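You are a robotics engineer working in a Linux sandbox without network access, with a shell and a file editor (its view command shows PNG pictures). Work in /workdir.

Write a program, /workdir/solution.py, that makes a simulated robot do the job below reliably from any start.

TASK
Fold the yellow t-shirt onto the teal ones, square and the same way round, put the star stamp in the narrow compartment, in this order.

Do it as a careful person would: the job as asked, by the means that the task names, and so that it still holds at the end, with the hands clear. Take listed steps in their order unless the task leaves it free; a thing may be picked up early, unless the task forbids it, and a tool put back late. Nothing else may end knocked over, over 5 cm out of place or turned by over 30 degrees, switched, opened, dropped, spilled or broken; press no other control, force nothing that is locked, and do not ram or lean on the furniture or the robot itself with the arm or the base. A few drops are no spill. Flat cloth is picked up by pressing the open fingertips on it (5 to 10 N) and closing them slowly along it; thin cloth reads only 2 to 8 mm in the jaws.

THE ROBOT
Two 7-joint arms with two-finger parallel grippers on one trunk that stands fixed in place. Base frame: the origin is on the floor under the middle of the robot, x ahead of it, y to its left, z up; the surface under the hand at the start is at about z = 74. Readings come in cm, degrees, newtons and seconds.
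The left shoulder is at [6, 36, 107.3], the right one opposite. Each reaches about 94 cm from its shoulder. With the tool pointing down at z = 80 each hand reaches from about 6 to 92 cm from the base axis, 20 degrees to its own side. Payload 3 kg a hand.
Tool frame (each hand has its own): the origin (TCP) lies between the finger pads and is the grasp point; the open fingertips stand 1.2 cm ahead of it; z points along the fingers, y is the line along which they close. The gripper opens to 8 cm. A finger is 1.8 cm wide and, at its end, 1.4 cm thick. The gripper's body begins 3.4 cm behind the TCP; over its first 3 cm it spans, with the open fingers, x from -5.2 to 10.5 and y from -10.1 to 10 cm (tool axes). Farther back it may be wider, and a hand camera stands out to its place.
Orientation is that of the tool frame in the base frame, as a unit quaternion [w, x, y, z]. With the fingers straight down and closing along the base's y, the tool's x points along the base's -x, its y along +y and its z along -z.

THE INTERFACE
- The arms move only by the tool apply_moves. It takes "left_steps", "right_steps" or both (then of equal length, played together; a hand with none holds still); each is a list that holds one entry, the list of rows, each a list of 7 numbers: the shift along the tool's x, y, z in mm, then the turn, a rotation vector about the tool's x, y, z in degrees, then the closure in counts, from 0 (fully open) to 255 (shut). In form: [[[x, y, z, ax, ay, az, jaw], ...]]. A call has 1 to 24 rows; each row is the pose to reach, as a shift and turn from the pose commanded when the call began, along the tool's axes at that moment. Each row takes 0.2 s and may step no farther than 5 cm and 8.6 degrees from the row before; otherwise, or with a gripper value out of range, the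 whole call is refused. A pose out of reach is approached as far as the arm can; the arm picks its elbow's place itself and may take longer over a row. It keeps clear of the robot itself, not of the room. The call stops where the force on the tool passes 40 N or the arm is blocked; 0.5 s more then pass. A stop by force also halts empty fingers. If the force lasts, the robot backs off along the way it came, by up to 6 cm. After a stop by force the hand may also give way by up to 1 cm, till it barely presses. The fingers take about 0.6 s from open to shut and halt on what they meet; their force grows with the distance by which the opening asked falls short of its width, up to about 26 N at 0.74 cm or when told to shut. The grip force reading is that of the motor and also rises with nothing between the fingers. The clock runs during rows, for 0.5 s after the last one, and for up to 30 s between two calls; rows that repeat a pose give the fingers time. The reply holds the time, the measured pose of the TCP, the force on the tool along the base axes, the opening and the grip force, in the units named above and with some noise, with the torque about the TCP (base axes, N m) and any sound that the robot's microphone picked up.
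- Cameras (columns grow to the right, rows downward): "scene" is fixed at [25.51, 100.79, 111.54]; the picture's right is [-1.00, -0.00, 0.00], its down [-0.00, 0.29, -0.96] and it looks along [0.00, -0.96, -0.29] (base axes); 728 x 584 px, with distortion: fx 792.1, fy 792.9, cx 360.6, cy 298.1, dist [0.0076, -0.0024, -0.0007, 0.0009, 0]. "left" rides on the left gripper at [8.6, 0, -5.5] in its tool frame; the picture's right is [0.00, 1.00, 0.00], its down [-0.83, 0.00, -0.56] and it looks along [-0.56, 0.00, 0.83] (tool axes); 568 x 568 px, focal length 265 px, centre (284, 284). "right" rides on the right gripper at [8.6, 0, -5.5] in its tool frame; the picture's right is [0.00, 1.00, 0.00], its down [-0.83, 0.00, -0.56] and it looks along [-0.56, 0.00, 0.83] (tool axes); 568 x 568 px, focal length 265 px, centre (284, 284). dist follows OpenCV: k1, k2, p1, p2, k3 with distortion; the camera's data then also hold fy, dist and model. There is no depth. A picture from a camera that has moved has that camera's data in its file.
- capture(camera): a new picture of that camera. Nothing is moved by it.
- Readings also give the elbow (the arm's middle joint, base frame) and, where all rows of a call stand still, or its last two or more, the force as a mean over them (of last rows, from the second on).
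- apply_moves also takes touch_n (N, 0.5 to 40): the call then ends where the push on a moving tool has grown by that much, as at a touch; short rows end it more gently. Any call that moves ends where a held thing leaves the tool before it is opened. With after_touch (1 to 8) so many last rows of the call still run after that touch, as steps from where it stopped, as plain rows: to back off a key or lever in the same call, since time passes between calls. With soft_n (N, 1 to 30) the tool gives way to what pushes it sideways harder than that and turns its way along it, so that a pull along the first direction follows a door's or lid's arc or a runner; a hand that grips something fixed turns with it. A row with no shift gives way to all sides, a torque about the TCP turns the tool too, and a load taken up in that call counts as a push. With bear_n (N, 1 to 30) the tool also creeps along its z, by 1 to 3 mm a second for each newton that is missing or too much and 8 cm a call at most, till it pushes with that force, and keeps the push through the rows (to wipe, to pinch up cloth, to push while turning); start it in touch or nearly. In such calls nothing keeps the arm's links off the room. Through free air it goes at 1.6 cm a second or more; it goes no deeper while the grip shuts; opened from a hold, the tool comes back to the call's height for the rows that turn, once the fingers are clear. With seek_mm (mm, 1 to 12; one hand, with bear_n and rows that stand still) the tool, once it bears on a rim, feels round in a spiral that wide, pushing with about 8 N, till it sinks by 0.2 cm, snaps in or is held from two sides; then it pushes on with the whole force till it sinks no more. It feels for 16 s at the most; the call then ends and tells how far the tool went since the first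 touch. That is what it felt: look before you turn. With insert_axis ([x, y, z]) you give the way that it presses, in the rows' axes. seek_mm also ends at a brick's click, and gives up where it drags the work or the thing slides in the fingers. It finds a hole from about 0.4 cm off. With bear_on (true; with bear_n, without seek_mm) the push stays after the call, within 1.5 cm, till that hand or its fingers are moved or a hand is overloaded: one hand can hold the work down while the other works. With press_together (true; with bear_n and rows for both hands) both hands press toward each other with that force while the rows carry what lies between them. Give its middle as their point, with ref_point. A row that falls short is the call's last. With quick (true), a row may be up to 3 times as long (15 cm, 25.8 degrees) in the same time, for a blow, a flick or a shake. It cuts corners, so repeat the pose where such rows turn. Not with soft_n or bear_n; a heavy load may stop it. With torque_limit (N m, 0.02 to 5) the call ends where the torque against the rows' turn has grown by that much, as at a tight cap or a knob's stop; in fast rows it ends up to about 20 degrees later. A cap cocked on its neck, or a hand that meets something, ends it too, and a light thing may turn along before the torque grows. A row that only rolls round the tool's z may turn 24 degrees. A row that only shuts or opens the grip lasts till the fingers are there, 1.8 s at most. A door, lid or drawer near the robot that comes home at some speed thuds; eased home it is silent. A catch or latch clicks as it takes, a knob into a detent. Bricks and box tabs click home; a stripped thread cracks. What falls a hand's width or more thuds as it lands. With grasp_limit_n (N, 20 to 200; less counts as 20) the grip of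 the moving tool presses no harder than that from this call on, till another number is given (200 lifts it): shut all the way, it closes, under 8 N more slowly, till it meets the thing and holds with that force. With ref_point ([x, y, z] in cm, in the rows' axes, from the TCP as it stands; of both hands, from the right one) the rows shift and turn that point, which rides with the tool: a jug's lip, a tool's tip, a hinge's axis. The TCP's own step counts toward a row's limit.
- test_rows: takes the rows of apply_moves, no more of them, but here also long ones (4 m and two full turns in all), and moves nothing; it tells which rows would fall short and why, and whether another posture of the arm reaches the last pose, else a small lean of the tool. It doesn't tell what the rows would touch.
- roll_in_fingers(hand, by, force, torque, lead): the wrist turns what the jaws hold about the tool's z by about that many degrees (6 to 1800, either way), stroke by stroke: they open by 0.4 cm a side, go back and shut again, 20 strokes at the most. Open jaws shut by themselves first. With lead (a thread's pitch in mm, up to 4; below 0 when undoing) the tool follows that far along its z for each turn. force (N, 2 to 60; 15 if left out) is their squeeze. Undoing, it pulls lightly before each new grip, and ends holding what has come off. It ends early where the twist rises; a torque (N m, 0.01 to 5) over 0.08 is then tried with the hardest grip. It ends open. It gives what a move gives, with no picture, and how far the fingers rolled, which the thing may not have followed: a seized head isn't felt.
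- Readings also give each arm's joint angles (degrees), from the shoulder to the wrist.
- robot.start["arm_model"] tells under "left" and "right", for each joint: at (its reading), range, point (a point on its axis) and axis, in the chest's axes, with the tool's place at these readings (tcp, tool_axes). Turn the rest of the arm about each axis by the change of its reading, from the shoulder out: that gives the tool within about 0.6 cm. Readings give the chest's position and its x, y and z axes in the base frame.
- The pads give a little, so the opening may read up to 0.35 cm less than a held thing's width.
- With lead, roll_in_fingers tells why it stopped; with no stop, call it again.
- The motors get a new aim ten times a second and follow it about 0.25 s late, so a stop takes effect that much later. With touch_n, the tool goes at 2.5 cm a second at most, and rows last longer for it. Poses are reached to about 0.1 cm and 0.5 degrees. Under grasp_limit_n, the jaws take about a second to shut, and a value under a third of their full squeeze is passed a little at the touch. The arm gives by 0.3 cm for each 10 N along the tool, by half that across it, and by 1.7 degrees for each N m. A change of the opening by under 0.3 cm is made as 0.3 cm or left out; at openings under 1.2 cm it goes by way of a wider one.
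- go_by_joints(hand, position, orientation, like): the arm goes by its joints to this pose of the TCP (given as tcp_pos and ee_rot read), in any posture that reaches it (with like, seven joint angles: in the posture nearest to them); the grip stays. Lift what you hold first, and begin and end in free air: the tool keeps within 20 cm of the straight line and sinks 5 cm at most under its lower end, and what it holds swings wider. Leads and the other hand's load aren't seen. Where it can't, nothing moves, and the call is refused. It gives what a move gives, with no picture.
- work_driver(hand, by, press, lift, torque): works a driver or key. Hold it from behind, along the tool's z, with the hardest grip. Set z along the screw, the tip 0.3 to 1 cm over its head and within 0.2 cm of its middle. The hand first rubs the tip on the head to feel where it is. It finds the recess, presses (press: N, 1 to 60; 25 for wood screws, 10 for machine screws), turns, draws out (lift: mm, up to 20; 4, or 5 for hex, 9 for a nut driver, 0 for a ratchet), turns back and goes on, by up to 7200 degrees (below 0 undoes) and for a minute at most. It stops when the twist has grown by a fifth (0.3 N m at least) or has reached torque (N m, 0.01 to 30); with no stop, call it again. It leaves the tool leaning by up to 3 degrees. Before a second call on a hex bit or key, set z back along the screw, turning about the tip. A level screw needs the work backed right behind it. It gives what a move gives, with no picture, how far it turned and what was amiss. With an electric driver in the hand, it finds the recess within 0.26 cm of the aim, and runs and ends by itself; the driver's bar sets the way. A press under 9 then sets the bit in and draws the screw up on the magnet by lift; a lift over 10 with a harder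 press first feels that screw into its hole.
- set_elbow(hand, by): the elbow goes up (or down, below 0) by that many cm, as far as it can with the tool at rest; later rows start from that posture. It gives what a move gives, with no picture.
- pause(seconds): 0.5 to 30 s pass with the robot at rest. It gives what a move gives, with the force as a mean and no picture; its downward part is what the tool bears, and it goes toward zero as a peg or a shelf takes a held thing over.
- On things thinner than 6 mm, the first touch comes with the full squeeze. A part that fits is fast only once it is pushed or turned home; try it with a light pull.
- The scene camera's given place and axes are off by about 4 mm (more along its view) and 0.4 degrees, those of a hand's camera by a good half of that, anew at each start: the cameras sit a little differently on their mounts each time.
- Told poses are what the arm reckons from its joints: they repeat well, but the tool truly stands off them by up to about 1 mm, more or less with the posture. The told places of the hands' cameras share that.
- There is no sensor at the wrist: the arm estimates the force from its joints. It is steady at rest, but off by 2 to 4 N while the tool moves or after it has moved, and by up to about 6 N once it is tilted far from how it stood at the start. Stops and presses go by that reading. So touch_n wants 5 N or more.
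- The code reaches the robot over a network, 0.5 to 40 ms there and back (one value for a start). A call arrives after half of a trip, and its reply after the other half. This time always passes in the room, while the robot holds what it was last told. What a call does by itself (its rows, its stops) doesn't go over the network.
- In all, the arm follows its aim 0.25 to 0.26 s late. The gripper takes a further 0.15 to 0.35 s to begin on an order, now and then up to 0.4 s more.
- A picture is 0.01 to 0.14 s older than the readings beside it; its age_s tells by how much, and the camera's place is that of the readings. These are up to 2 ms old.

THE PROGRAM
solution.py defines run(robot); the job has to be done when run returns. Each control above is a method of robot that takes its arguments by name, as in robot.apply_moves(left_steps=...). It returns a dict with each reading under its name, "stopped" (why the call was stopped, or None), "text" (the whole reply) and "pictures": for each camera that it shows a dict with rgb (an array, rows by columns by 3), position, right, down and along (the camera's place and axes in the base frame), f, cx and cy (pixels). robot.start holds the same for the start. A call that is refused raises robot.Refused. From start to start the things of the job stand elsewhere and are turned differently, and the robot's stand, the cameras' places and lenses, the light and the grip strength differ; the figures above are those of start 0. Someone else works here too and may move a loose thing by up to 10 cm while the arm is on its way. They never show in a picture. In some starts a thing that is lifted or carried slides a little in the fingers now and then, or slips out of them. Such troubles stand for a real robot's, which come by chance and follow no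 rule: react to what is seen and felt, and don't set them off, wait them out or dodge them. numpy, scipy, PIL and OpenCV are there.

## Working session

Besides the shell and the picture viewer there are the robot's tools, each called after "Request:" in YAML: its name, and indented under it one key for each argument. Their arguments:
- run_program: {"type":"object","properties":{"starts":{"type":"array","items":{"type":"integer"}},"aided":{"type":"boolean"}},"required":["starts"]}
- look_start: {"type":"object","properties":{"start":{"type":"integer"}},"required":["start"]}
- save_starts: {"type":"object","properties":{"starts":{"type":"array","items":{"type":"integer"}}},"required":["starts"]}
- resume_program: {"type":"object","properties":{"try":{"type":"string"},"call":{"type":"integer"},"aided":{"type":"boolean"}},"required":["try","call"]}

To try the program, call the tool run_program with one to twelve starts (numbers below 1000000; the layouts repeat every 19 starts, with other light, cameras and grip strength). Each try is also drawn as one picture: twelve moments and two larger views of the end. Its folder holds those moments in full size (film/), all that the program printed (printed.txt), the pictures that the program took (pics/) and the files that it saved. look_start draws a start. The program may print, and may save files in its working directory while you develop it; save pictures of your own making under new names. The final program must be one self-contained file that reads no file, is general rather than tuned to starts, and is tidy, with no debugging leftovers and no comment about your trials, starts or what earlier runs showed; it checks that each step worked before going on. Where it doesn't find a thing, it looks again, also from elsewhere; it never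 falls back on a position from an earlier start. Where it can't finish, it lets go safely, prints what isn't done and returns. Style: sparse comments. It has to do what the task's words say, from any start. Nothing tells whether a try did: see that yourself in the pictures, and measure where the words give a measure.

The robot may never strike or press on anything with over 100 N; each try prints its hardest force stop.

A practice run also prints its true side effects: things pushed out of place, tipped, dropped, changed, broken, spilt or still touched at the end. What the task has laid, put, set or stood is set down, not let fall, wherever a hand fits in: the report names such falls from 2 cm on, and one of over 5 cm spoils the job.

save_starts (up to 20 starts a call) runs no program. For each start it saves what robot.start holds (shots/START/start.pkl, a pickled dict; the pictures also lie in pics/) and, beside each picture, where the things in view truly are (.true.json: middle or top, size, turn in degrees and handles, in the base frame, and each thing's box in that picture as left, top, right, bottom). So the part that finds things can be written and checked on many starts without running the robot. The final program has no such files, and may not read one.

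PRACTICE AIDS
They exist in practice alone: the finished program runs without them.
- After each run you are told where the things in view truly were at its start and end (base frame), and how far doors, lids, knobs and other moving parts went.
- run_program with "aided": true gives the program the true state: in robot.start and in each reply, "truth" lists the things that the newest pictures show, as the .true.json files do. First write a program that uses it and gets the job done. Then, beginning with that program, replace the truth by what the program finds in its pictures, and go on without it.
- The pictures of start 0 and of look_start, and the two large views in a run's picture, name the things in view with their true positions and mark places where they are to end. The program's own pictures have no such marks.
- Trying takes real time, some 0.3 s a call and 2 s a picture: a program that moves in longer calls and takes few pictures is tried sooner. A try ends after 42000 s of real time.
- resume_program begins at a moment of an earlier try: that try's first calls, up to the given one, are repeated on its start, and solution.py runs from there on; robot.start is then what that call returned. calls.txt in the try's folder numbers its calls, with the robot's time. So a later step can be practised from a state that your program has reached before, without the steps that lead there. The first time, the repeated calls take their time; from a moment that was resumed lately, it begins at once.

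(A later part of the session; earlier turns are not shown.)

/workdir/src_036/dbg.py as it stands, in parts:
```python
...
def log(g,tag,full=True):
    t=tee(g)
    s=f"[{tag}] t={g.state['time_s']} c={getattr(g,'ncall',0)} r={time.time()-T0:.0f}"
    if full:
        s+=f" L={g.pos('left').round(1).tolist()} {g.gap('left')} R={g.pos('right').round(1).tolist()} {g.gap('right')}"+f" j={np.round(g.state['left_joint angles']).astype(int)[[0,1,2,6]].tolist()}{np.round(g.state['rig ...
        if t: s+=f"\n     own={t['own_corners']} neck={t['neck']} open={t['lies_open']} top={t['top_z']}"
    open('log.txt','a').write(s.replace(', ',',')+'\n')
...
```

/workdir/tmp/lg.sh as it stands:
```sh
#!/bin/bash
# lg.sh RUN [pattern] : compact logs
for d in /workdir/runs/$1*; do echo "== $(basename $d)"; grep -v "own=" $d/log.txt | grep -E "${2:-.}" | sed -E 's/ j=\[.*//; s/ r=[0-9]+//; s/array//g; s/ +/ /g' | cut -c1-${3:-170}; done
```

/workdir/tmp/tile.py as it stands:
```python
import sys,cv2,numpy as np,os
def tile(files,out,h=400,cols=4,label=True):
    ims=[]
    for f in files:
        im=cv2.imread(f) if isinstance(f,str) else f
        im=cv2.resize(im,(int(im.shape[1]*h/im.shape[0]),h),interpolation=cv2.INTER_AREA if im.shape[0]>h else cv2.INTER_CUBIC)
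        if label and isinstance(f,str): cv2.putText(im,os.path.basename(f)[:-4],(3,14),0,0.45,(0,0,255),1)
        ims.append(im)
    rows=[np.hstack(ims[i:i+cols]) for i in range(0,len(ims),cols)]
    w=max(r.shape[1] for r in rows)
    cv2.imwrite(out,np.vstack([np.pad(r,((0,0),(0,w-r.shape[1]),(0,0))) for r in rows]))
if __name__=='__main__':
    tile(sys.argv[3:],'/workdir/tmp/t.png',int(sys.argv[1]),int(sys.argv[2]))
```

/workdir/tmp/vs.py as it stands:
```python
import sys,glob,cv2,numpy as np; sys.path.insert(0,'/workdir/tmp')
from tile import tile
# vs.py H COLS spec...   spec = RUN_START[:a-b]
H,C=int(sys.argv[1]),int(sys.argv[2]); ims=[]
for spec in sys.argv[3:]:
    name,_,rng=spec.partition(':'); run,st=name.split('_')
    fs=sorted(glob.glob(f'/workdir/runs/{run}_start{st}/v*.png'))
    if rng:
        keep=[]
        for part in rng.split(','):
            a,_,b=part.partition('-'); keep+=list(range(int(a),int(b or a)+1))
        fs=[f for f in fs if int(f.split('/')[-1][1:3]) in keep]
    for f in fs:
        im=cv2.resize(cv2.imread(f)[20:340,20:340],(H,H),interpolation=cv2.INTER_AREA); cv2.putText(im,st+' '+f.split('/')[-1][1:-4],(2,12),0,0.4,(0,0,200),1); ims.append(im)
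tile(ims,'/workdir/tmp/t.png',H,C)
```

```bash
cd /workdir; python3 tmp/sum.py 036 | grep -E "start(119|120|121|124|126|130)" | cut -c1-14,330-1100; echo; tmp/lg.sh 036_start120 . 200 | sed -n '/== stack/,$p' | head -50
```

```text
start119 t=467.7 b0.7/0.3 3d>*-0.7 K<21.3x17.7 b0.6/0.3 3d>*-0.7 K<21.4x17.9 b0.6/0.3 1d>*-0.3 K<21.6x18.1 b0.8/0.3 21d>*-0.2{[-0.6 -1. 0.2 -0.7] teal 0.0} P P
start120 t=484d>*0.7 T<22.0x17.3 b0.5/0.4 2d>*0.6 K<22.0x17.3 b0.5/0.5 2d>*0.6 K![Spoilt front of shirt is not on top] S(1.45,724)
start121 t=420
start124 t=916 in row 10 (left hand): the #![stopped in row 10 (left hand): held thing left the] P![stamp is not in view] P![stamp is not in view] P![stamp is not in view] P![stamp is not in view] P![stamp is not in view]
start126 t=469
start130 t=5340.7 K<22.1x17.5 b0.6/0.5 4d>*0.5![shirt has been moved] K<21.9x17.5 b0.5/0.4 4d>*0.5

[== stack] t=372.8 c=161
[pile [58.29 13.23] 4.7 [21.02 17.73] ends -10.72 11.32 top 77.40] t=379.3 c=166
[box [ 52. -26.1] 1.5 [21.3 17.3] ends -11.0 11.0 bulge 0.5/0.5 dent 0.5] t=384.4 c=169 L=[60.0,45.9,96.0] 7.99 R=[58.5,-26.2,104.1] 8.0
[star [-4. 0.6]] t=384.4 c=169
[left [ 61.3 -19. 75.4] yaw -89 tilt [-7. -6.]] t=384.4 c=169
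[right [ 62. -32.7 75.4] yaw 91 tilt [-7. -0.]] t=384.4 c=169
 (hover mismatch 3.2)
[touch left z=75.63 f=1.7] t=395.9 c=174
[touch right z=75.66 f=1.5] t=399.1 c=175
[pinched] t=401.6 c=176 L=[59.3,-19.2,75.7] 0.76 R=[60.1,-32.7,75.6] 0.81
[carry] t=404.8 c=177 L=[50.0,-19.4,103.2] 0.35 R=[50.4,-33.1,104.0] 0.39
[carry] t=408.5 c=178 L=[45.3,18.9,103.0] 0.35 R=[46.4,5.4,103.4] 0.39
[pile seen by left: shift [0.05 0.05] turn -0.5] t=408.5 c=179
[carry] t=412.5 c=180 L=[65.6,20.6,80.5] 0.35 R=[67.2,7.2,80.6] 0.41
[== stack] t=438.7 c=188
[TROUBLE Spoilt the front of the shirt is not on top] t=441.9 c=192 L=[59.2,11.2,116.2] 8.0 R=[60.1,-46.1,96.2] 8.0
[== spread] t=446.5 c=196
[fit err=1.45 v=[29.8,10.5,25.5,113.9,10.1] area=724] t=447.7 c=198 L=[58.6,13.3,121.0] 8.0 R=[60.0,-46.1,96.2] 8.0
[touch right z=80.34 f=1.0] t=462.7 c=204
[pinched] t=468.3 c=205 L=[59.9,46.0,96.0] 8.0 R=[50.3,3.6,80.2] 0.29
[end] t=484.6 c=213 L=[60.0,46.0,96.0] 8.0 R=[60.1,-45.9,96.1] 7.97
```

```bash
cd /workdir; tmp/lg.sh 036_start124 . 210 | sed -n '/== place_stamp/,$p' | head -60; ls runs/036_start120/*.png | tr '\n' ' '
```

```text
[== place_stamp] t=388.4 c=164
 compartment [47.03 29.96] -4.2 contrast 28.9
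 stamp fit [46.54 49.05 -1.42 1.34] n=2 worst=0.15
[stamp err [0.14 0.15] 5.6 tilt 0 z 77.1] t=398.1 c=171
[comp err [-0.27 -0.14] -0.2 local [-1.9 19.01]] t=398.1 c=171
[hover [([-2.34,-0.21]),([22.24,28.14])] want [-1.9 0.05]] t=405.0 c=175 L=[46.6,49.1,82.6] 7.99 R=[60.0,-45.8,96.1] 7.99
[gripped] t=409.4 c=177 L=[46.6,49.0,79.1] 2.45 R=[60.0,-45.7,96.0] 7.99
[STOP stopped in row 10 (left hand): the held thing left the tool; the commanded pose is now the measured one] t=411.7 c=178
[TROUBLE Trouble stopped in row 10 (left hand): the held thing left the tool; the commanded pose is now the measured one] t=411.7 c=178 L=[47.0,34.6,82.0] 0.0 R=[60.1,-45.7,96.0] 7.99
[== place_stamp] t=417.2 c=182
 compartment [47.03 29.96] -4.2 contrast 19.9
 stamp fit [48.89 35.21 87.6 1.42] n=3 worst=1.55
 stamp fit [47.55 36.07 56.03 1.55] n=4 worst=2.19
 stamp fit [47.7 36.02 56.42 1.54] n=6 worst=2.17
 stamp fit [48.04 36.28 63.63 1.56] n=4 worst=2.09
 stamp fit [48.25 36.23 64.28 1.55] n=6 worst=2.06
 stamp fit [47.7 36.13 58.69 1.56] n=4 worst=2.17
 stamp fit [47.84 36.13 59.02 1.55] n=6 worst=2.19
[TROUBLE Trouble the stamp is not in view] t=508.6 c=245 L=[45.0,-0.0,93.9] 7.99 R=[60.0,-45.8,96.0] 7.99
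[upright left [90.3,11.4,-47.7,130.0,12.2,43.0,-55.9] -> [41.4,7.7,1.4,130.1,-0.2,42.3,-47.1]] t=515.3 c=250
[== place_stamp] t=515.3 c=250
 compartment [46.94 30.06] -4.2 contrast 22.0
 stamp fit [48.91 35.26 87.86 1.41] n=3 worst=1.54
 stamp fit [48.48 35.86 20.91 1.94] n=3 worst=2.04
 stamp fit [47.99 36.09 84.54 1.86] n=5 worst=1.91
 stamp fit [47.54 35.98 56.42 1.54] n=4 worst=2.21
 stamp fit [47.57 36.36 55.95 1.54] n=5 worst=2.57
 stamp fit [48.09 36.19 63.85 1.59] n=4 worst=2.08
 stamp fit [48.27 36.17 64.41 1.57] n=6 worst=2.09
 stamp fit [47.73 36.09 58.8 1.56] n=4 worst=2.16
 stamp fit [47.85 36.06 59.12 1.56] n=6 worst=2.13
[TROUBLE Trouble the stamp is not in view] t=616.8 c=319 L=[45.1,-0.1,93.9] 7.99 R=[60.0,-45.8,96.0] 7.99
[upright left [154.3,-22.3,-110.4,128.6,-29.0,47.1,-26.9] -> [43.6,7.7,-0.7,130.2,-0.1,41.9,-46.8]] t=625.2 c=324
[== place_stamp] t=625.2 c=324
 compartment [46.94 30.06] -4.2 contrast 18.6
 stamp fit [48.96 35.2 88.37 1.41] n=3 worst=1.55
 stamp fit [48.25 37.05 56.37 1.8 ] n=3 worst=1.93
 stamp fit [48.07 37.19 55.76 1.71] n=4 worst=2.18
 stamp fit [48.03 36.18 64.06 1.55] n=4 worst=2.09
 stamp fit [48.26 36.15 64.75 1.55] n=6 worst=2.07
 stamp fit [47.74 36.1 58.3 1.56] n=4 worst=2.21
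 stamp fit [47.89 36.11 58.63 1.55] n=6 worst=2.23
[TROUBLE Trouble the stamp is not in view] t=705.1 c=381 L=[45.0,0.0,94.1] 7.99 R=[60.0,-45.9,96.0] 7.99
[upright left [87.6,11.0,-45.1,129.7,11.5,43.2,-55.5] -> [42.9,7.8,-0.3,129.8,0.5,42.8,-47.8]] t=711.7 c=386
[== place_stamp] t=711.7 c=386
 compartment [47.03 29.96] -4.2 contrast 19.0
 stamp fit [48.97 35.23 87.93 1.41] n=3 worst=1.50
 stamp fit [47.61 36.01 56.55 1.55] n=4 worst=2.22
 stamp fit [47.63 36.38 56.07 1.55] n=5 worst=2.59
 stamp fit [48.03 36.27 63.8 1.57] n=4 worst=2.04
 stamp fit [48.23 36.23 64.44 1.56] n=6 worst=2.01
 stamp fit [48.62 37.19 59.34 1.84] n=3 worst=1.94
 stamp fit [48.31 36.67 59.34 1.73] n=5 worst=2.00
[TROUBLE Trouble the stamp is not in view] t=800.5 c=449 L=[44.8,0.1,93.9] 7.99 R=[60.0,-45.9,96.0] 7.99
[upright left [152.5,-22.8,-108.7,129.0,-29.8,47.4,-26.8] -> [43.3,7.4,-0.6,130.6,0.1,42.1,-47.9]] t=808.2 c=454
[== place_stamp] t=808.2 c=454
 compartment [47.03 29.96] -4.2 contrast 20.0
 stamp fit [48.91 35.31 87.75 1.42] n=3 worst=1.57
 stamp fit [47.6 35.98 56.05 1.55] n=4 worst=2.23
 stamp fit [47.62 36.35 55.54 1.55] n=5 worst=2.59
runs/036_start120/film.png runs/036_start120/v01_heap.png runs/036_start120/v02_pair.png runs/036_start120/v03_pair.png runs/036_start120/v04_smooth.png runs/036_start120/v05_side.png runs/036_start120/v06_side.png runs/036_start120/v07_box.png runs/036_start120/v08_box.png runs/036_start120/v09_box.png runs/036_start120/v10_box.png runs/036_start120/v11_box.png runs/036_start120/v12_box.png runs/036_start120/v13_bad.png 
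```

```bash
cd /workdir; ls runs/036_start124/pics | sed -n '30,62p' | grep png | tr '\n' ' '; echo; ls runs/036_start120/pics | grep png | tail -8 | tr '\n' ' '; python3 tmp/tile.py 480 4 runs/036_start120/v12_box.png runs/036_start120/v13_bad.png $(ls runs/036_start120/pics/*.png | tail -6)
```

```text
070_right.png 073_left.png 090_right.png 092_left.png 105_right.png 108_right.png 122_right.png 126_left.png 136_right.png 139_right.png 141_left.png 154_right.png 156_right.png 166_right.png 169_left.png 171_left.png 175_right.png 
200_left.png 203_left.png 206_right.png 208_left.png 217_left.png 229_left.png 231_left.png 238_left.png 
```

View /workdir/tmp/t.png

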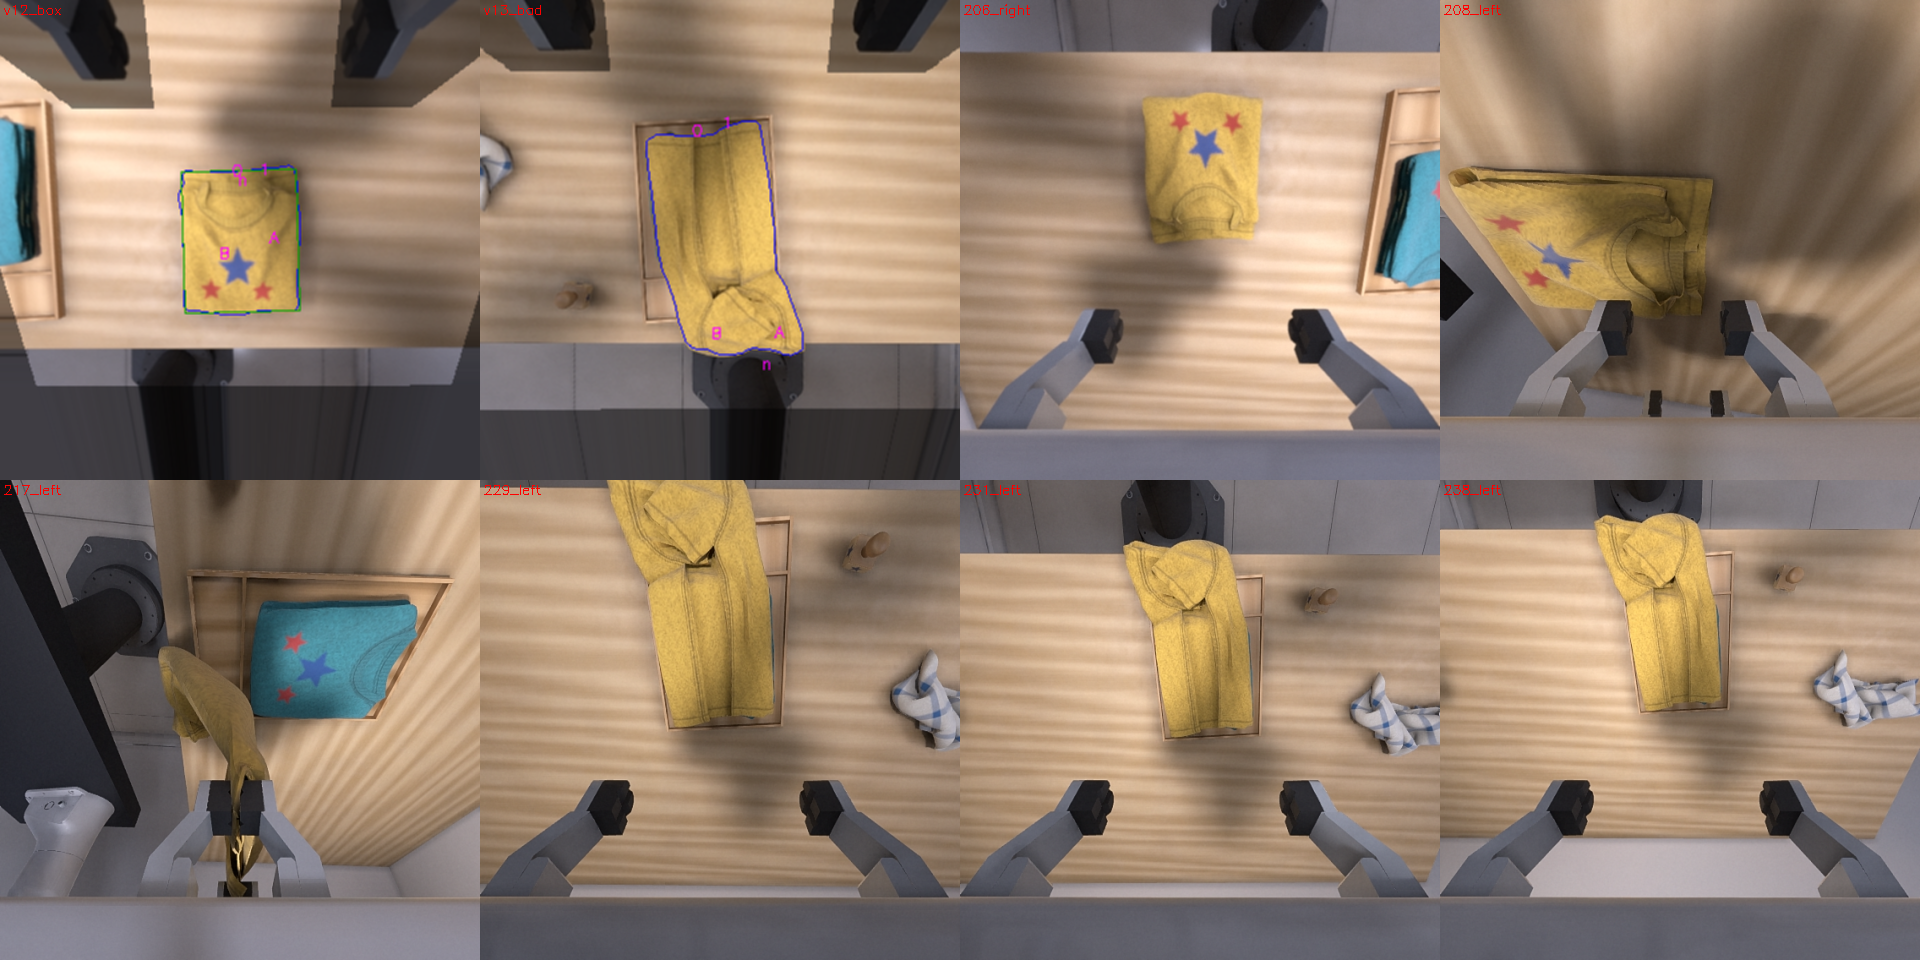

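```bash
cd /workdir; cat > tmp/g1.py <<'E'
import re,glob,sys
for run in sys.argv[1:]:
  for d in sorted(glob.glob(f'runs/{run}_start*')):
    L=[l for l in open(d+'/log.txt') if 'own=' not in l]
    txt=''.join(L)
    for blk in txt.split('[== ')[1:]:
        if not blk.startswith('stack'): continue
        b=re.search(r'ends +(-?[\d.]+) (-?[\d.]+) bulge',blk); s=re.search(r'star \[ *(-?[\d.]+) +(-?[\d.]+)',blk)
        g=re.findall(r'\[(pinched|carry)\].*?L=\[.*?\] ([\d.-]+) R=\[.*?\] ([\d.-]+)',blk)
        z=re.findall(r'touch \w+ z=([\d.]+)',blk)
        on=re.search(r'on pile: (.*?)\] t=',blk); tr=re.search(r'TROUBLE (.*?)\]',blk)
        print(d[5:], f"len {float(b[2])-float(b[1]):.1f} star->end {float(b[2])-float(s[1]):.1f} star->fold {float(s[1])-float(b[1]):.1f}" if b and s else '', z, ' '.join(f"{a[0]}:{x}/{y}" for a,x,y in g[:2]+g[-1:]), on[1] if on else '', tr[1] if tr else '')
E
python3 tmp/g1.py 030 032 036
```

```text
030_start70  []   Spoilt the front of the shirt is not on top
030_start71 len 21.4 star->end 12.9 star->fold 8.5 ['75.78', '75.78'] p:0.59/0.7 c:0.55/0.7 c:0.59/0.7  
030_start71 len 22.7 star->end 13.1 star->fold 9.6 []  off [-1.2 -0.3  1.1  0.3] teal 0.0 
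030_start72 len 22.5 star->end 12.5 star->fold 10.0 ['75.97', '75.73'] p:0.18/0.44 c:0.18/0.42 c:0.18/0.42  
030_start72  []   Spoilt the shirt is not folded square
030_start75 len 22.6 star->end 13.2 star->fold 9.4 ['75.85', '75.81'] p:0.55/0.76 c:0.55/0.42 c:0.55/0.42  
030_start75 len 22.1 star->end 11.9 star->fold 10.2 []  off [-0.2 -1.1  0.7  0.3] teal 0.0 
030_start76 len 21.5 star->end 13.6 star->fold 7.9 ['76.07', '75.79'] p:0.81/0.5 c:0.4/0.5 c:0.4/0.5  
030_start76 len 21.4 star->end 13.1 star->fold 8.3 []  off [-0.1 -1.8  0.   0.1] teal 0.0 
030_start77 len 22.1 star->end 13.0 star->fold 9.1 ['75.81', '75.80'] p:0.75/0.53 c:0.7/0.5 c:0.75/0.5  
030_start77 len 22.0 star->end 11.8 star->fold 10.2 []  off [-0.8  0.3 -0.7  1.1] teal 0.0 
030_start79 len 22.3 star->end 13.6 star->fold 8.7 ['75.78', '75.82'] p:0.66/0.55 c:0.62/0.51 c:0.62/0.51  
030_start79 len 22.6 star->end 13.3 star->fold 9.3 []  off [-0.6  0.1  0.2  0.3] teal 0.0 
032_start81 len 21.9 star->end 13.2 star->fold 8.7 ['75.93', '75.74'] p:0.81/0.73 c:0.45/0.62 c:0.48/0.5  
032_start81 len 22.4 star->end 12.1 star->fold 10.3 []  off [-0.6 -0.1  0.6 -0.9] teal 0.0 
032_start82 len 21.1 star->end 12.7 star->fold 8.4 ['75.83', '75.79'] p:0.59/0.82 c:0.55/0.69 c:0.59/0.74  
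032_start82 len 22.1 star->end 12.6 star->fold 9.5 []  off [-0.7 -0.2  0.1  0.1] teal 0.0 
032_start83 len 22.0 star->end 14.7 star->fold 7.3 ['75.91', '75.71'] p:0.78/0.45 c:0.61/0.42 c:0.62/0.42  
032_start83 len 21.7 star->end 13.9 star->fold 7.8 ['80.65', '80.32'] p:0.38/0.53 p:0.38/0.53 off [ 0.8 -1.6 -0.5  2.3] teal 0.0 
032_start83 len 21.7 star->end 13.5 star->fold 8.2 ['80.77', '80.34'] p:0.82/0.66 c:0.78/0.62 c:0.78/0.62 off [ 0.4 -0.9 -0.3  2.3] teal 0.0 
032_start83 len 21.4 star->end 12.9 star->fold 8.5 ['80.41', '80.38'] p:0.69/0.62 c:0.66/0.61 c:0.64/0.61 off [-0.2 -1.5 -0.2  2.5] teal 0.0 
032_start83 len 21.4 star->end 13.0 star->fold 8.4 []  off [ 0.  -1.7 -0.3  1.7] teal 0.0 
032_start84 len 21.8 star->end 13.8 star->fold 8.0 ['75.87', '75.96'] p:0.89/0.3 p:0.89/0.3  
032_start84 len 21.4 star->end 13.2 star->fold 8.2 ['75.79', '75.86'] p:0.92/0.82 c:0.89/0.76 c:0.89/0.82  
032_start84 len 21.8 star->end 13.4 star->fold 8.4 []  off [-2.4  0.5 -0.6  0.3] teal 0.0 Spoilt the folded shirt lies out of reach
032_start85 len 22.3 star->end 15.4 star->fold 6.9 ['75.66', '75.59'] p:0.87/0.39 p:0.87/0.39  Trouble stopped in row 4 (left hand): the force on the tool passed its limit at 52 N (the readings are from after the stop); the commanded pose is now the measured one
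032_start85 len 21.8 star->end 15.1 star->fold 6.7 ['75.81', '75.71'] p:0.67/0.56 c:0.64/0.53 c:0.64/0.5  
032_start85  []   Spoilt the front of the shirt is not on top
032_start86 len 21.3 star->end 14.0 star->fold 7.3 ['75.79', '75.90'] p:0.48/0.53 c:0.48/0.46 c:0.48/0.43  
032_start86 len 21.4 star->end 13.3 star->fold 8.1 []  off [-0.4 -0.7  0.1  0.6] teal 0.0 
032_start87 len 21.1 star->end 12.8 star->fold 8.3 ['75.87', '75.75'] p:0.8/0.35 p:0.8/0.35  
032_start88 len 21.7 star->end 13.3 star->fold 8.4 ['75.81', '75.83'] p:0.44/0.4 p:0.44/0.4  
032_start89 len 22.2 star->end 13.1 star->fold 9.1 ['75.90', '75.89'] p:0.26/0.83 p:0.26/0.83  
032_start89 len 22.2 star->end 12.9 star->fold 9.3 ['75.82', '75.79'] p:0.75/0.82 c:0.7/0.78 c:0.74/0.8  
032_start89 len 22.6 star->end 12.4 star->fold 10.2 []  off [-0.8  0.   0.1 -1. ] teal 0.0 
032_start90 len 21.8 star->end 13.6 star->fold 8.2 ['75.82', '75.80'] p:0.6/0.83 c:0.49/0.76 c:0.5/0.54  
032_start90 len 21.5 star->end 12.5 star->fold 9.0 []  off [-0.5 -1.  -0.5  0.7] teal 0.0 
036_start119 len 21.3 star->end 13.2 star->fold 8.1 ['75.78', '75.77'] p:0.43/0.36 p:0.43/0.36  
036_start119 len 21.4 star->end 12.9 star->fold 8.5 ['75.82', '75.74'] p:0.72/0.76 c:0.68/0.68 c:0.68/0.72  
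036_start119 len 21.6 star->end 12.4 star->fold 9.2 []  off [-0.6 -1.   0.2 -0.7] teal 0.0 
036_start120 len 22.0 star->end 15.0 star->fold 7.0 ['75.63', '75.66'] p:0.76/0.81 c:0.35/0.39 c:0.35/0.41  
036_start120  []   Spoilt the front of the shirt is not on top
036_start121 len 21.8 star->end 14.0 star->fold 7.8 ['75.88', '75.71'] p:0.39/0.43 p:0.39/0.43  
036_start121 len 21.9 star->end 13.6 star->fold 8.3 ['75.79', '75.76'] p:0.86/1.13 c:0.82/0.7 c:0.86/0.7  
036_start122 len 21.9 star->end 13.6 star->fold 8.3 ['75.90', '75.78'] p:0.64/0.61 c:0.49/0.46 c:0.55/0.46  
036_start122 len 22.6 star->end 13.2 star->fold 9.4 []  off [-1.  -0.  -0.   0.5] teal 0.0 
036_start124 len 21.5 star->end 13.4 star->fold 8.1 ['75.74', '75.83'] p:0.82/0.53 c:0.7/0.5 c:0.72/0.5  
036_start124 len 21.9 star->end 13.0 star->fold 8.9 []  off [-0.8 -0.2  0.6 -0.1] teal 0.0 
036_start125 len 21.7 star->end 13.2 star->fold 8.5 ['75.79', '75.83'] p:0.58/0.58 c:0.54/0.58 c:0.54/0.58  
036_start125 len 22.6 star->end 13.0 star->fold 9.6 []  off [-1.5  0.6  0.4 -0.4] teal 0.0 
036_start127 len 21.9 star->end 13.3 star->fold 8.6 ['75.82', '75.81'] p:0.61/0.61 c:0.57/0.49 c:0.61/0.53  
036_start127 len 22.5 star->end 13.0 star->fold 9.5 []  off [-0.1 -0.8  0.  -0.3] teal 0.0 
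036_start129 len 21.6 star->end 13.3 star->fold 8.3 ['75.76', '75.86'] p:0.53/0.65 c:0.5/0.62 c:0.53/0.62  
036_start129 len 22.4 star->end 13.1 star->fold 9.3 []  off [-1.   0.  -0.3 -0.2] teal 0.0 
036_start130 len 22.1 star->end 15.3 star->fold 6.8 ['75.68', '75.77'] p:0.43/0.33 p:0.43/0.33  
036_start130 len 22.1 star->end 15.0 star->fold 7.1 []   Trouble the shirt has been moved
036_start130 len 21.9 star->end 14.8 star->fold 7.1 ['75.95', '75.86'] p:0.63/0.66 c:0.59/0.66 c:0.63/0.66  
```

```bash
cd /workdir; cat > tmp/g2.py <<'E'
import re,glob,sys
for run in sys.argv[1:]:
  for d in sorted(glob.glob(f'runs/{run}_start*')):
    txt=''.join(l for l in open(d+'/log.txt') if 'own=' not in l)
    B=txt.split('[== ')[1:]
    for i,blk in enumerate(B):
        if not(blk.startswith('fold_half') and blk.count('[arc]')==2) or i+1>=len(B): continue
        nx=B[i+1]
        bx=re.search(r'box \[ *([\d.]+) +(-?[\d.]+) *\] (-?[\d.]+) .*?ends +(-?[\d.]+) (-?[\d.]+)',blk)
        P=re.findall(r'\[(left|right) \[(.*?)\] yaw (-?\d+) tilt \[(.*?)\]',blk)[-2:]
        g=re.findall(r'\[(pinched|arc)\].*?L=\[(.*?)\] ([\d.-]+) R=\[(.*?)\] ([\d.-]+)',blk)
        b=re.search(r'ends +(-?[\d.]+) (-?[\d.]+) bulge',nx); s=re.search(r'star \[ *(-?[\d.]+) +(-?[\d.]+)',nx)
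        t=float(bx[3])
        print(d[5:], f"x {bx[1]} turn {t:5.1f} L {float(bx[5])-float(bx[4]):.1f}", ' '.join(f"{h[0]}:{(int(y)-t+90)%180-90:.0f}/{(int(y)-t)%180-90:.0f}[{' '.join(tl.split())}]" for h,p,y,tl in P), ' '.join(f"{x[2]}/{x[4]}" for x in g), 
          (f"-> len {float(b[2])-float(b[1]):.1f}" if b else '')+(f" s-end {float(b[2])-float(s[1]):.1f} s-fold {float(s[1])-float(b[1]):.1f} y {s[2]}" if b and s else ''))
E
python3 tmp/g2.py 030 032 036; python3 tmp/vs.py 300 6 036_123:7-11 036_130:7-11 036_120:9-10
```

```text
030_start70 x 57.8 turn   1.5 L 43.7 l:-76/14[5. -16.] r:90/-0[-2. -0.] 0.26/0.64 0.26/0.32 0.26/0.32 -> len 22.3 s-end 11.9 s-fold 10.4 y -0.1
030_start71 x 54.5 turn   0.8 L 43.0 l:-90/0[-2. -0.] r:-90/0[-2. -0.] 0.39/0.23 0.39/0.2 0.39/0.23 -> len 21.4 s-end 12.4 s-fold 9.0 y 0.2
030_start72 x 54.8 turn  -3.5 L 44.0 l:-74/16[4. -19.] r:-90/0[-2. 0.] 0.29/0.36 0.29/0.31 0.29/0.31 -> len 22.1 s-end 11.7 s-fold 10.4 y 0.6
030_start74 x 54. turn   0.7 L 43.9 l:-90/0[3. -17.] r:-90/0[-2. -0.] 0.41/0.43 0.38/0.41 0.38/0.41 -> len 20.6
030_start75 x 54.2 turn  -2.0 L 44.3 l:-90/0[-2. 0.] r:-90/0[-2. 0.] 0.36/0.44 0.36/0.42 0.36/0.42 -> len 22.5 s-end 12.7 s-fold 9.8 y 0.6
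030_start76 x 56.7 turn  -7.5 L 44.0 l:-60/30[8. -18.] r:-90/0[-2. 0.] 0.19/0.28 0.19/0.19 0.19/0.19 -> len 20.9 s-end 12.8 s-fold 8.1 y -0.
030_start77 x 55.2 turn   0.6 L 44.4 l:-90/0[0. -17.] r:-90/0[-2. -0.] 0.35/0.65 0.35/0.25 0.35/0.25 -> len 21.7 s-end 12.8 s-fold 8.9 y -0.2
030_start79 x 54.7 turn  -2.1 L 44.7 l:-90/0[-0. -1.] r:-90/0[-2. 0.] 0.39/0.35 0.39/0.35 0.39/0.35 -> len 22.4 s-end 13.1 s-fold 9.3 y 0.3
032_start81 x 55. turn  -2.5 L 43.8 l:-76/14[3. -16.] r:90/-0[-2. 0.] 0.36/0.39 0.34/0.36 0.34/0.36 -> len 21.9 s-end 12.6 s-fold 9.3 y 1.2
032_start82 x 57.1 turn   9.9 L 43.9 l:-60/30[12. -14.] r:-90/0[-2. -0.] 0.38/0.33 0.36/0.29 0.38/0.29 
032_start83 x 54. turn   6.0 L 44.7 l:-90/0[1. -9.] r:-90/0[-2. -0.] 0.29/0.26 0.27/0.22 0.27/0.24 -> len 21.5 s-end 13.4 s-fold 8.1 y 0.5
032_start84 x 55.3 turn   0.4 L 43.9 l:-75/15[5. -18.] r:90/-0[-2. -0.] 0.23/0.26 0.23/0.26 0.23/0.26 -> len 20.9 s-end 13.1 s-fold 7.8 y 0.2
032_start85 x 61.2 turn   7.8 L 42.9 l:-90/0[2. -12.] r:-90/0[0. 0.] 0.36/0.17 0.34/0.17 0.34/0.17 -> len 21.3 s-end 14.9 s-fold 6.4 y 0.3
032_start86 x 61.8 turn   8.4 L 43.7 l:-60/30[11. -14.] r:90/-0[3. 0.] 0.26/0.2 0.26/0.2 0.26/0.2 -> len 20.7 s-end 13.0 s-fold 7.7 y 0.2
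032_start87 x 53.7 turn   8.5 L 44.8 l:-90/0[2. -11.] r:-90/0[-2. -0.] 0.2/0.5 0.18/0.34 0.18/0.34 -> len 21.4 s-end 12.7 s-fold 8.7 y 0.5
032_start88 x 56.3 turn  -1.8 L 44.3 l:90/-0[-0. -12.] r:90/-0[-2. 0.] 0.56/0.48 0.32/0.44 0.32/0.44 -> len 21.8 s-end 13.2 s-fold 8.6 y 0.1
032_start89 x 57.2 turn  -3.5 L 44.4 l:-74/16[4. -20.] r:-90/0[-2. 0.] 0.29/0.22 0.29/0.22 0.29/0.22 -> len 22.4 s-end 12.8 s-fold 9.6 y 1.
032_start90 x 57.6 turn  -1.4 L 42.7 l:-90/0[3. -15.] r:-90/0[-2. 0.] 0.28/0.31 0.28/0.3 0.28/0.3 -> len 21.7 s-end 13.0 s-fold 8.7 y -0.1
036_start119 x 54.7 turn   5.5 L 44.0 l:-76/14[1. -15.] r:90/-0[-4. -0.] 0.76/0.32 0.32/0.32 0.32/0.32 -> len 21.1 s-end 13.0 s-fold 8.1 y -0.6
036_start120 x 55.7 turn  16.2 L 43.5 l:90/-0[-2. -6.] r:90/-0[-4. -1.] 0.81/0.36 0.28/0.34 0.28/0.34 -> len 21.5 s-end 14.3 s-fold 7.2 y 0.7
036_start121 x 54.5 turn   3.6 L 44.4 l:-90/0[-4. -4.] r:-90/0[-4. -0.] 0.7/0.66 0.31/0.31 0.35/0.31 -> len 21.6 s-end 13.6 s-fold 8.0 y 1.3
036_start122 x 53.8 turn   7.8 L 44.5 l:-90/0[-2. -14.] r:-90/0[-4. -1.] 0.46/0.46 0.35/0.43 0.35/0.46 -> len 21.8 s-end 12.9 s-fold 8.9 y 0.8
036_start123 x 60.5 turn  12.8 L 44.2 l:-90/0[-0. -16.] r:75/-15[-1. 6.] 0.75/0.2 0.34/0.2 0.37/0.2 -> len 20.4
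036_start124 x 60.3 turn  10.0 L 43.6 l:-90/0[-1. -15.] r:75/-15[-3. 14.] 0.7/0.26 0.43/0.24 0.43/0.24 -> len 21.4 s-end 13.2 s-fold 8.2 y 1.3
036_start125 x 54.3 turn   8.4 L 44.4 l:-75/15[3. -16.] r:90/-0[-4. -1.] 0.77/0.38 0.32/0.35 0.32/0.35 -> len 21.5 s-end 12.6 s-fold 8.9 y 1.3
036_start126 x 55.3 turn   7.5 L 43.9 l:90/-0[-3. -4.] r:90/-0[-4. -1.] 0.36/0.36 0.33/0.33 0.33/0.33 -> len 21.5 s-end 13.3 s-fold 8.2 y -0.5
036_start127 x 55.4 turn  13.1 L 43.9 l:90/-0[-4. -2.] r:90/-0[-4. -1.] 0.46/0.38 0.42/0.34 0.42/0.34 -> len 22.0 s-end 13.2 s-fold 8.8 y 0.4
036_start129 x 53.9 turn  11.3 L 44.3 l:90/-0[-3. -8.] r:90/-0[-4. -1.] 0.43/0.37 0.37/0.37 0.37/0.37 -> len 21.5 s-end 13.0 s-fold 8.5 y -0.1
036_start130 x 57.8 turn  23.5 L 44.0 l:-90/0[-2. -6.] r:-90/0[-4. -2.] 0.43/0.23 0.43/0.2 0.43/0.23 -> len 21.3 s-end 14.3 s-fold 7.0 y 0.7
```

View /workdir/tmp/t.png

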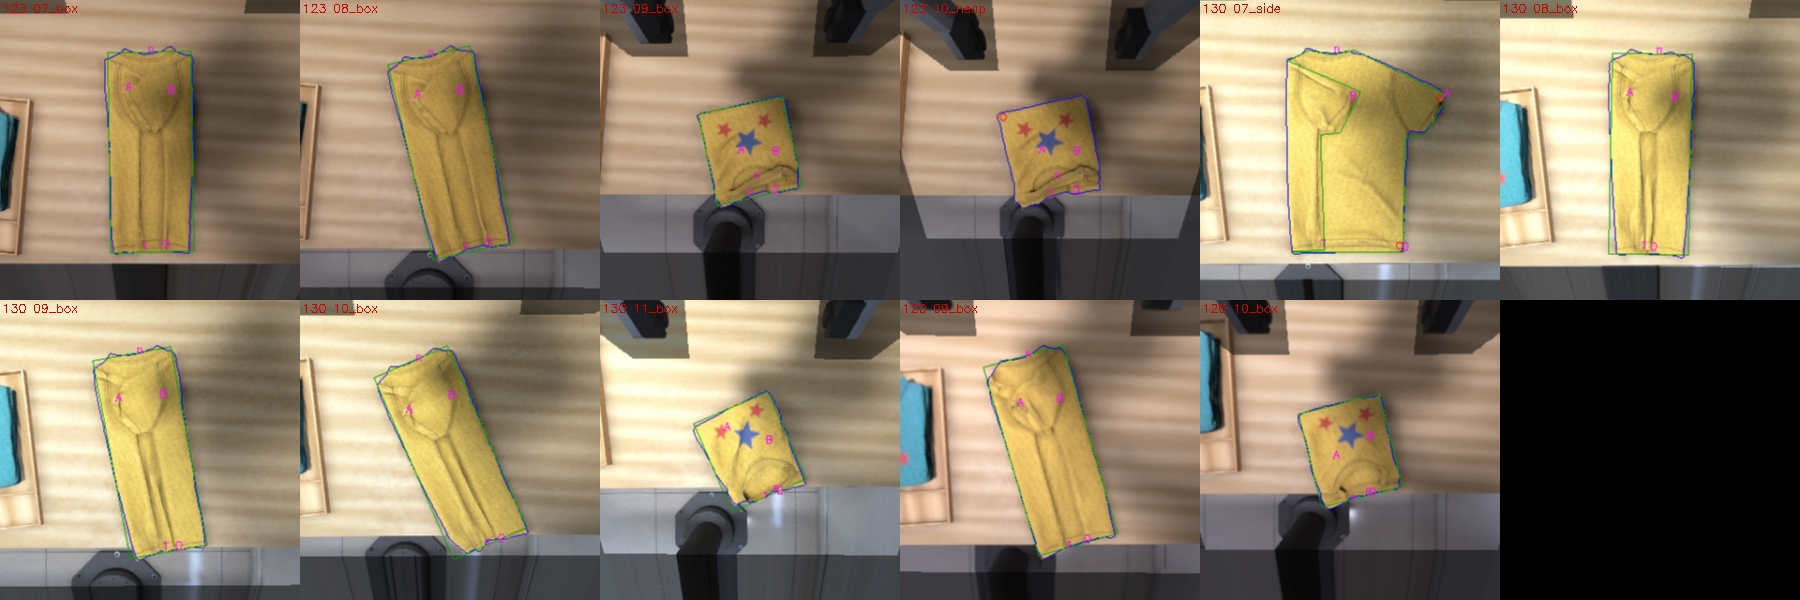

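```bash
cd /workdir; ls runs/036_start124/pics | grep png | sed -n '28,44p' | tr '\n' ' '; python3 tmp/tile.py 480 4 $(ls runs/036_start124/pics/*.png | sed -n '31,38p')
```

```text
166_right.png 169_left.png 171_left.png 175_right.png 177_left.png 186_left.png 199_left.png 200_scene.png 202_left.png 203_scene.png 205_left.png 207_left.png 211_left.png 221_left.png 223_left.png 225_left.png 227_left.png 
```

View /workdir/tmp/t.png

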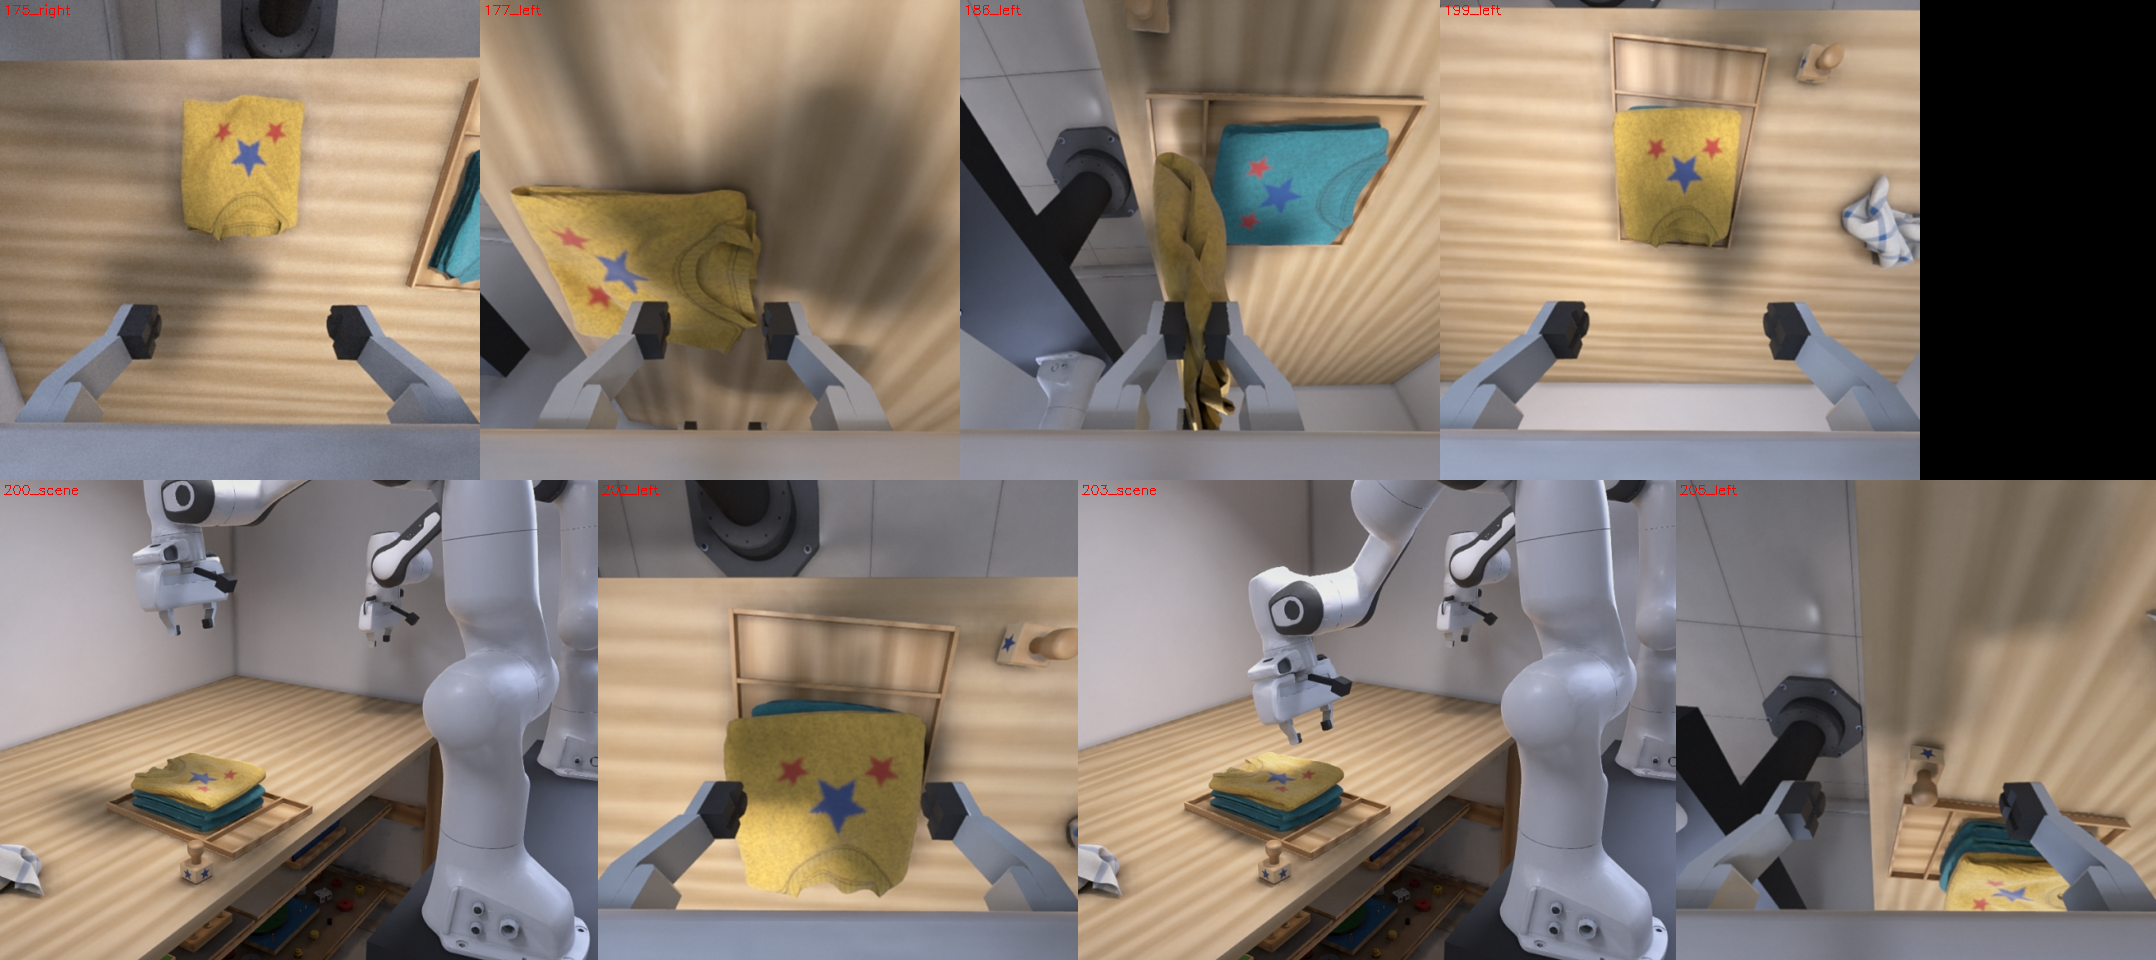

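```bash
cd /workdir; P=runs/036_start124/pics; python3 tmp/tile.py 560 3 $P/221_left.png $P/223_left.png $P/225_left.png $P/227_left.png $(ls $P/*.png | sed -n '45,46p'); grep -A12 '"star stamp"' $P/221_left.true.json 2>/dev/null | head -30; ls $P | grep -E "^22[13]"
```

```text
221_left.json
221_left.png
223_left.json
223_left.png
```

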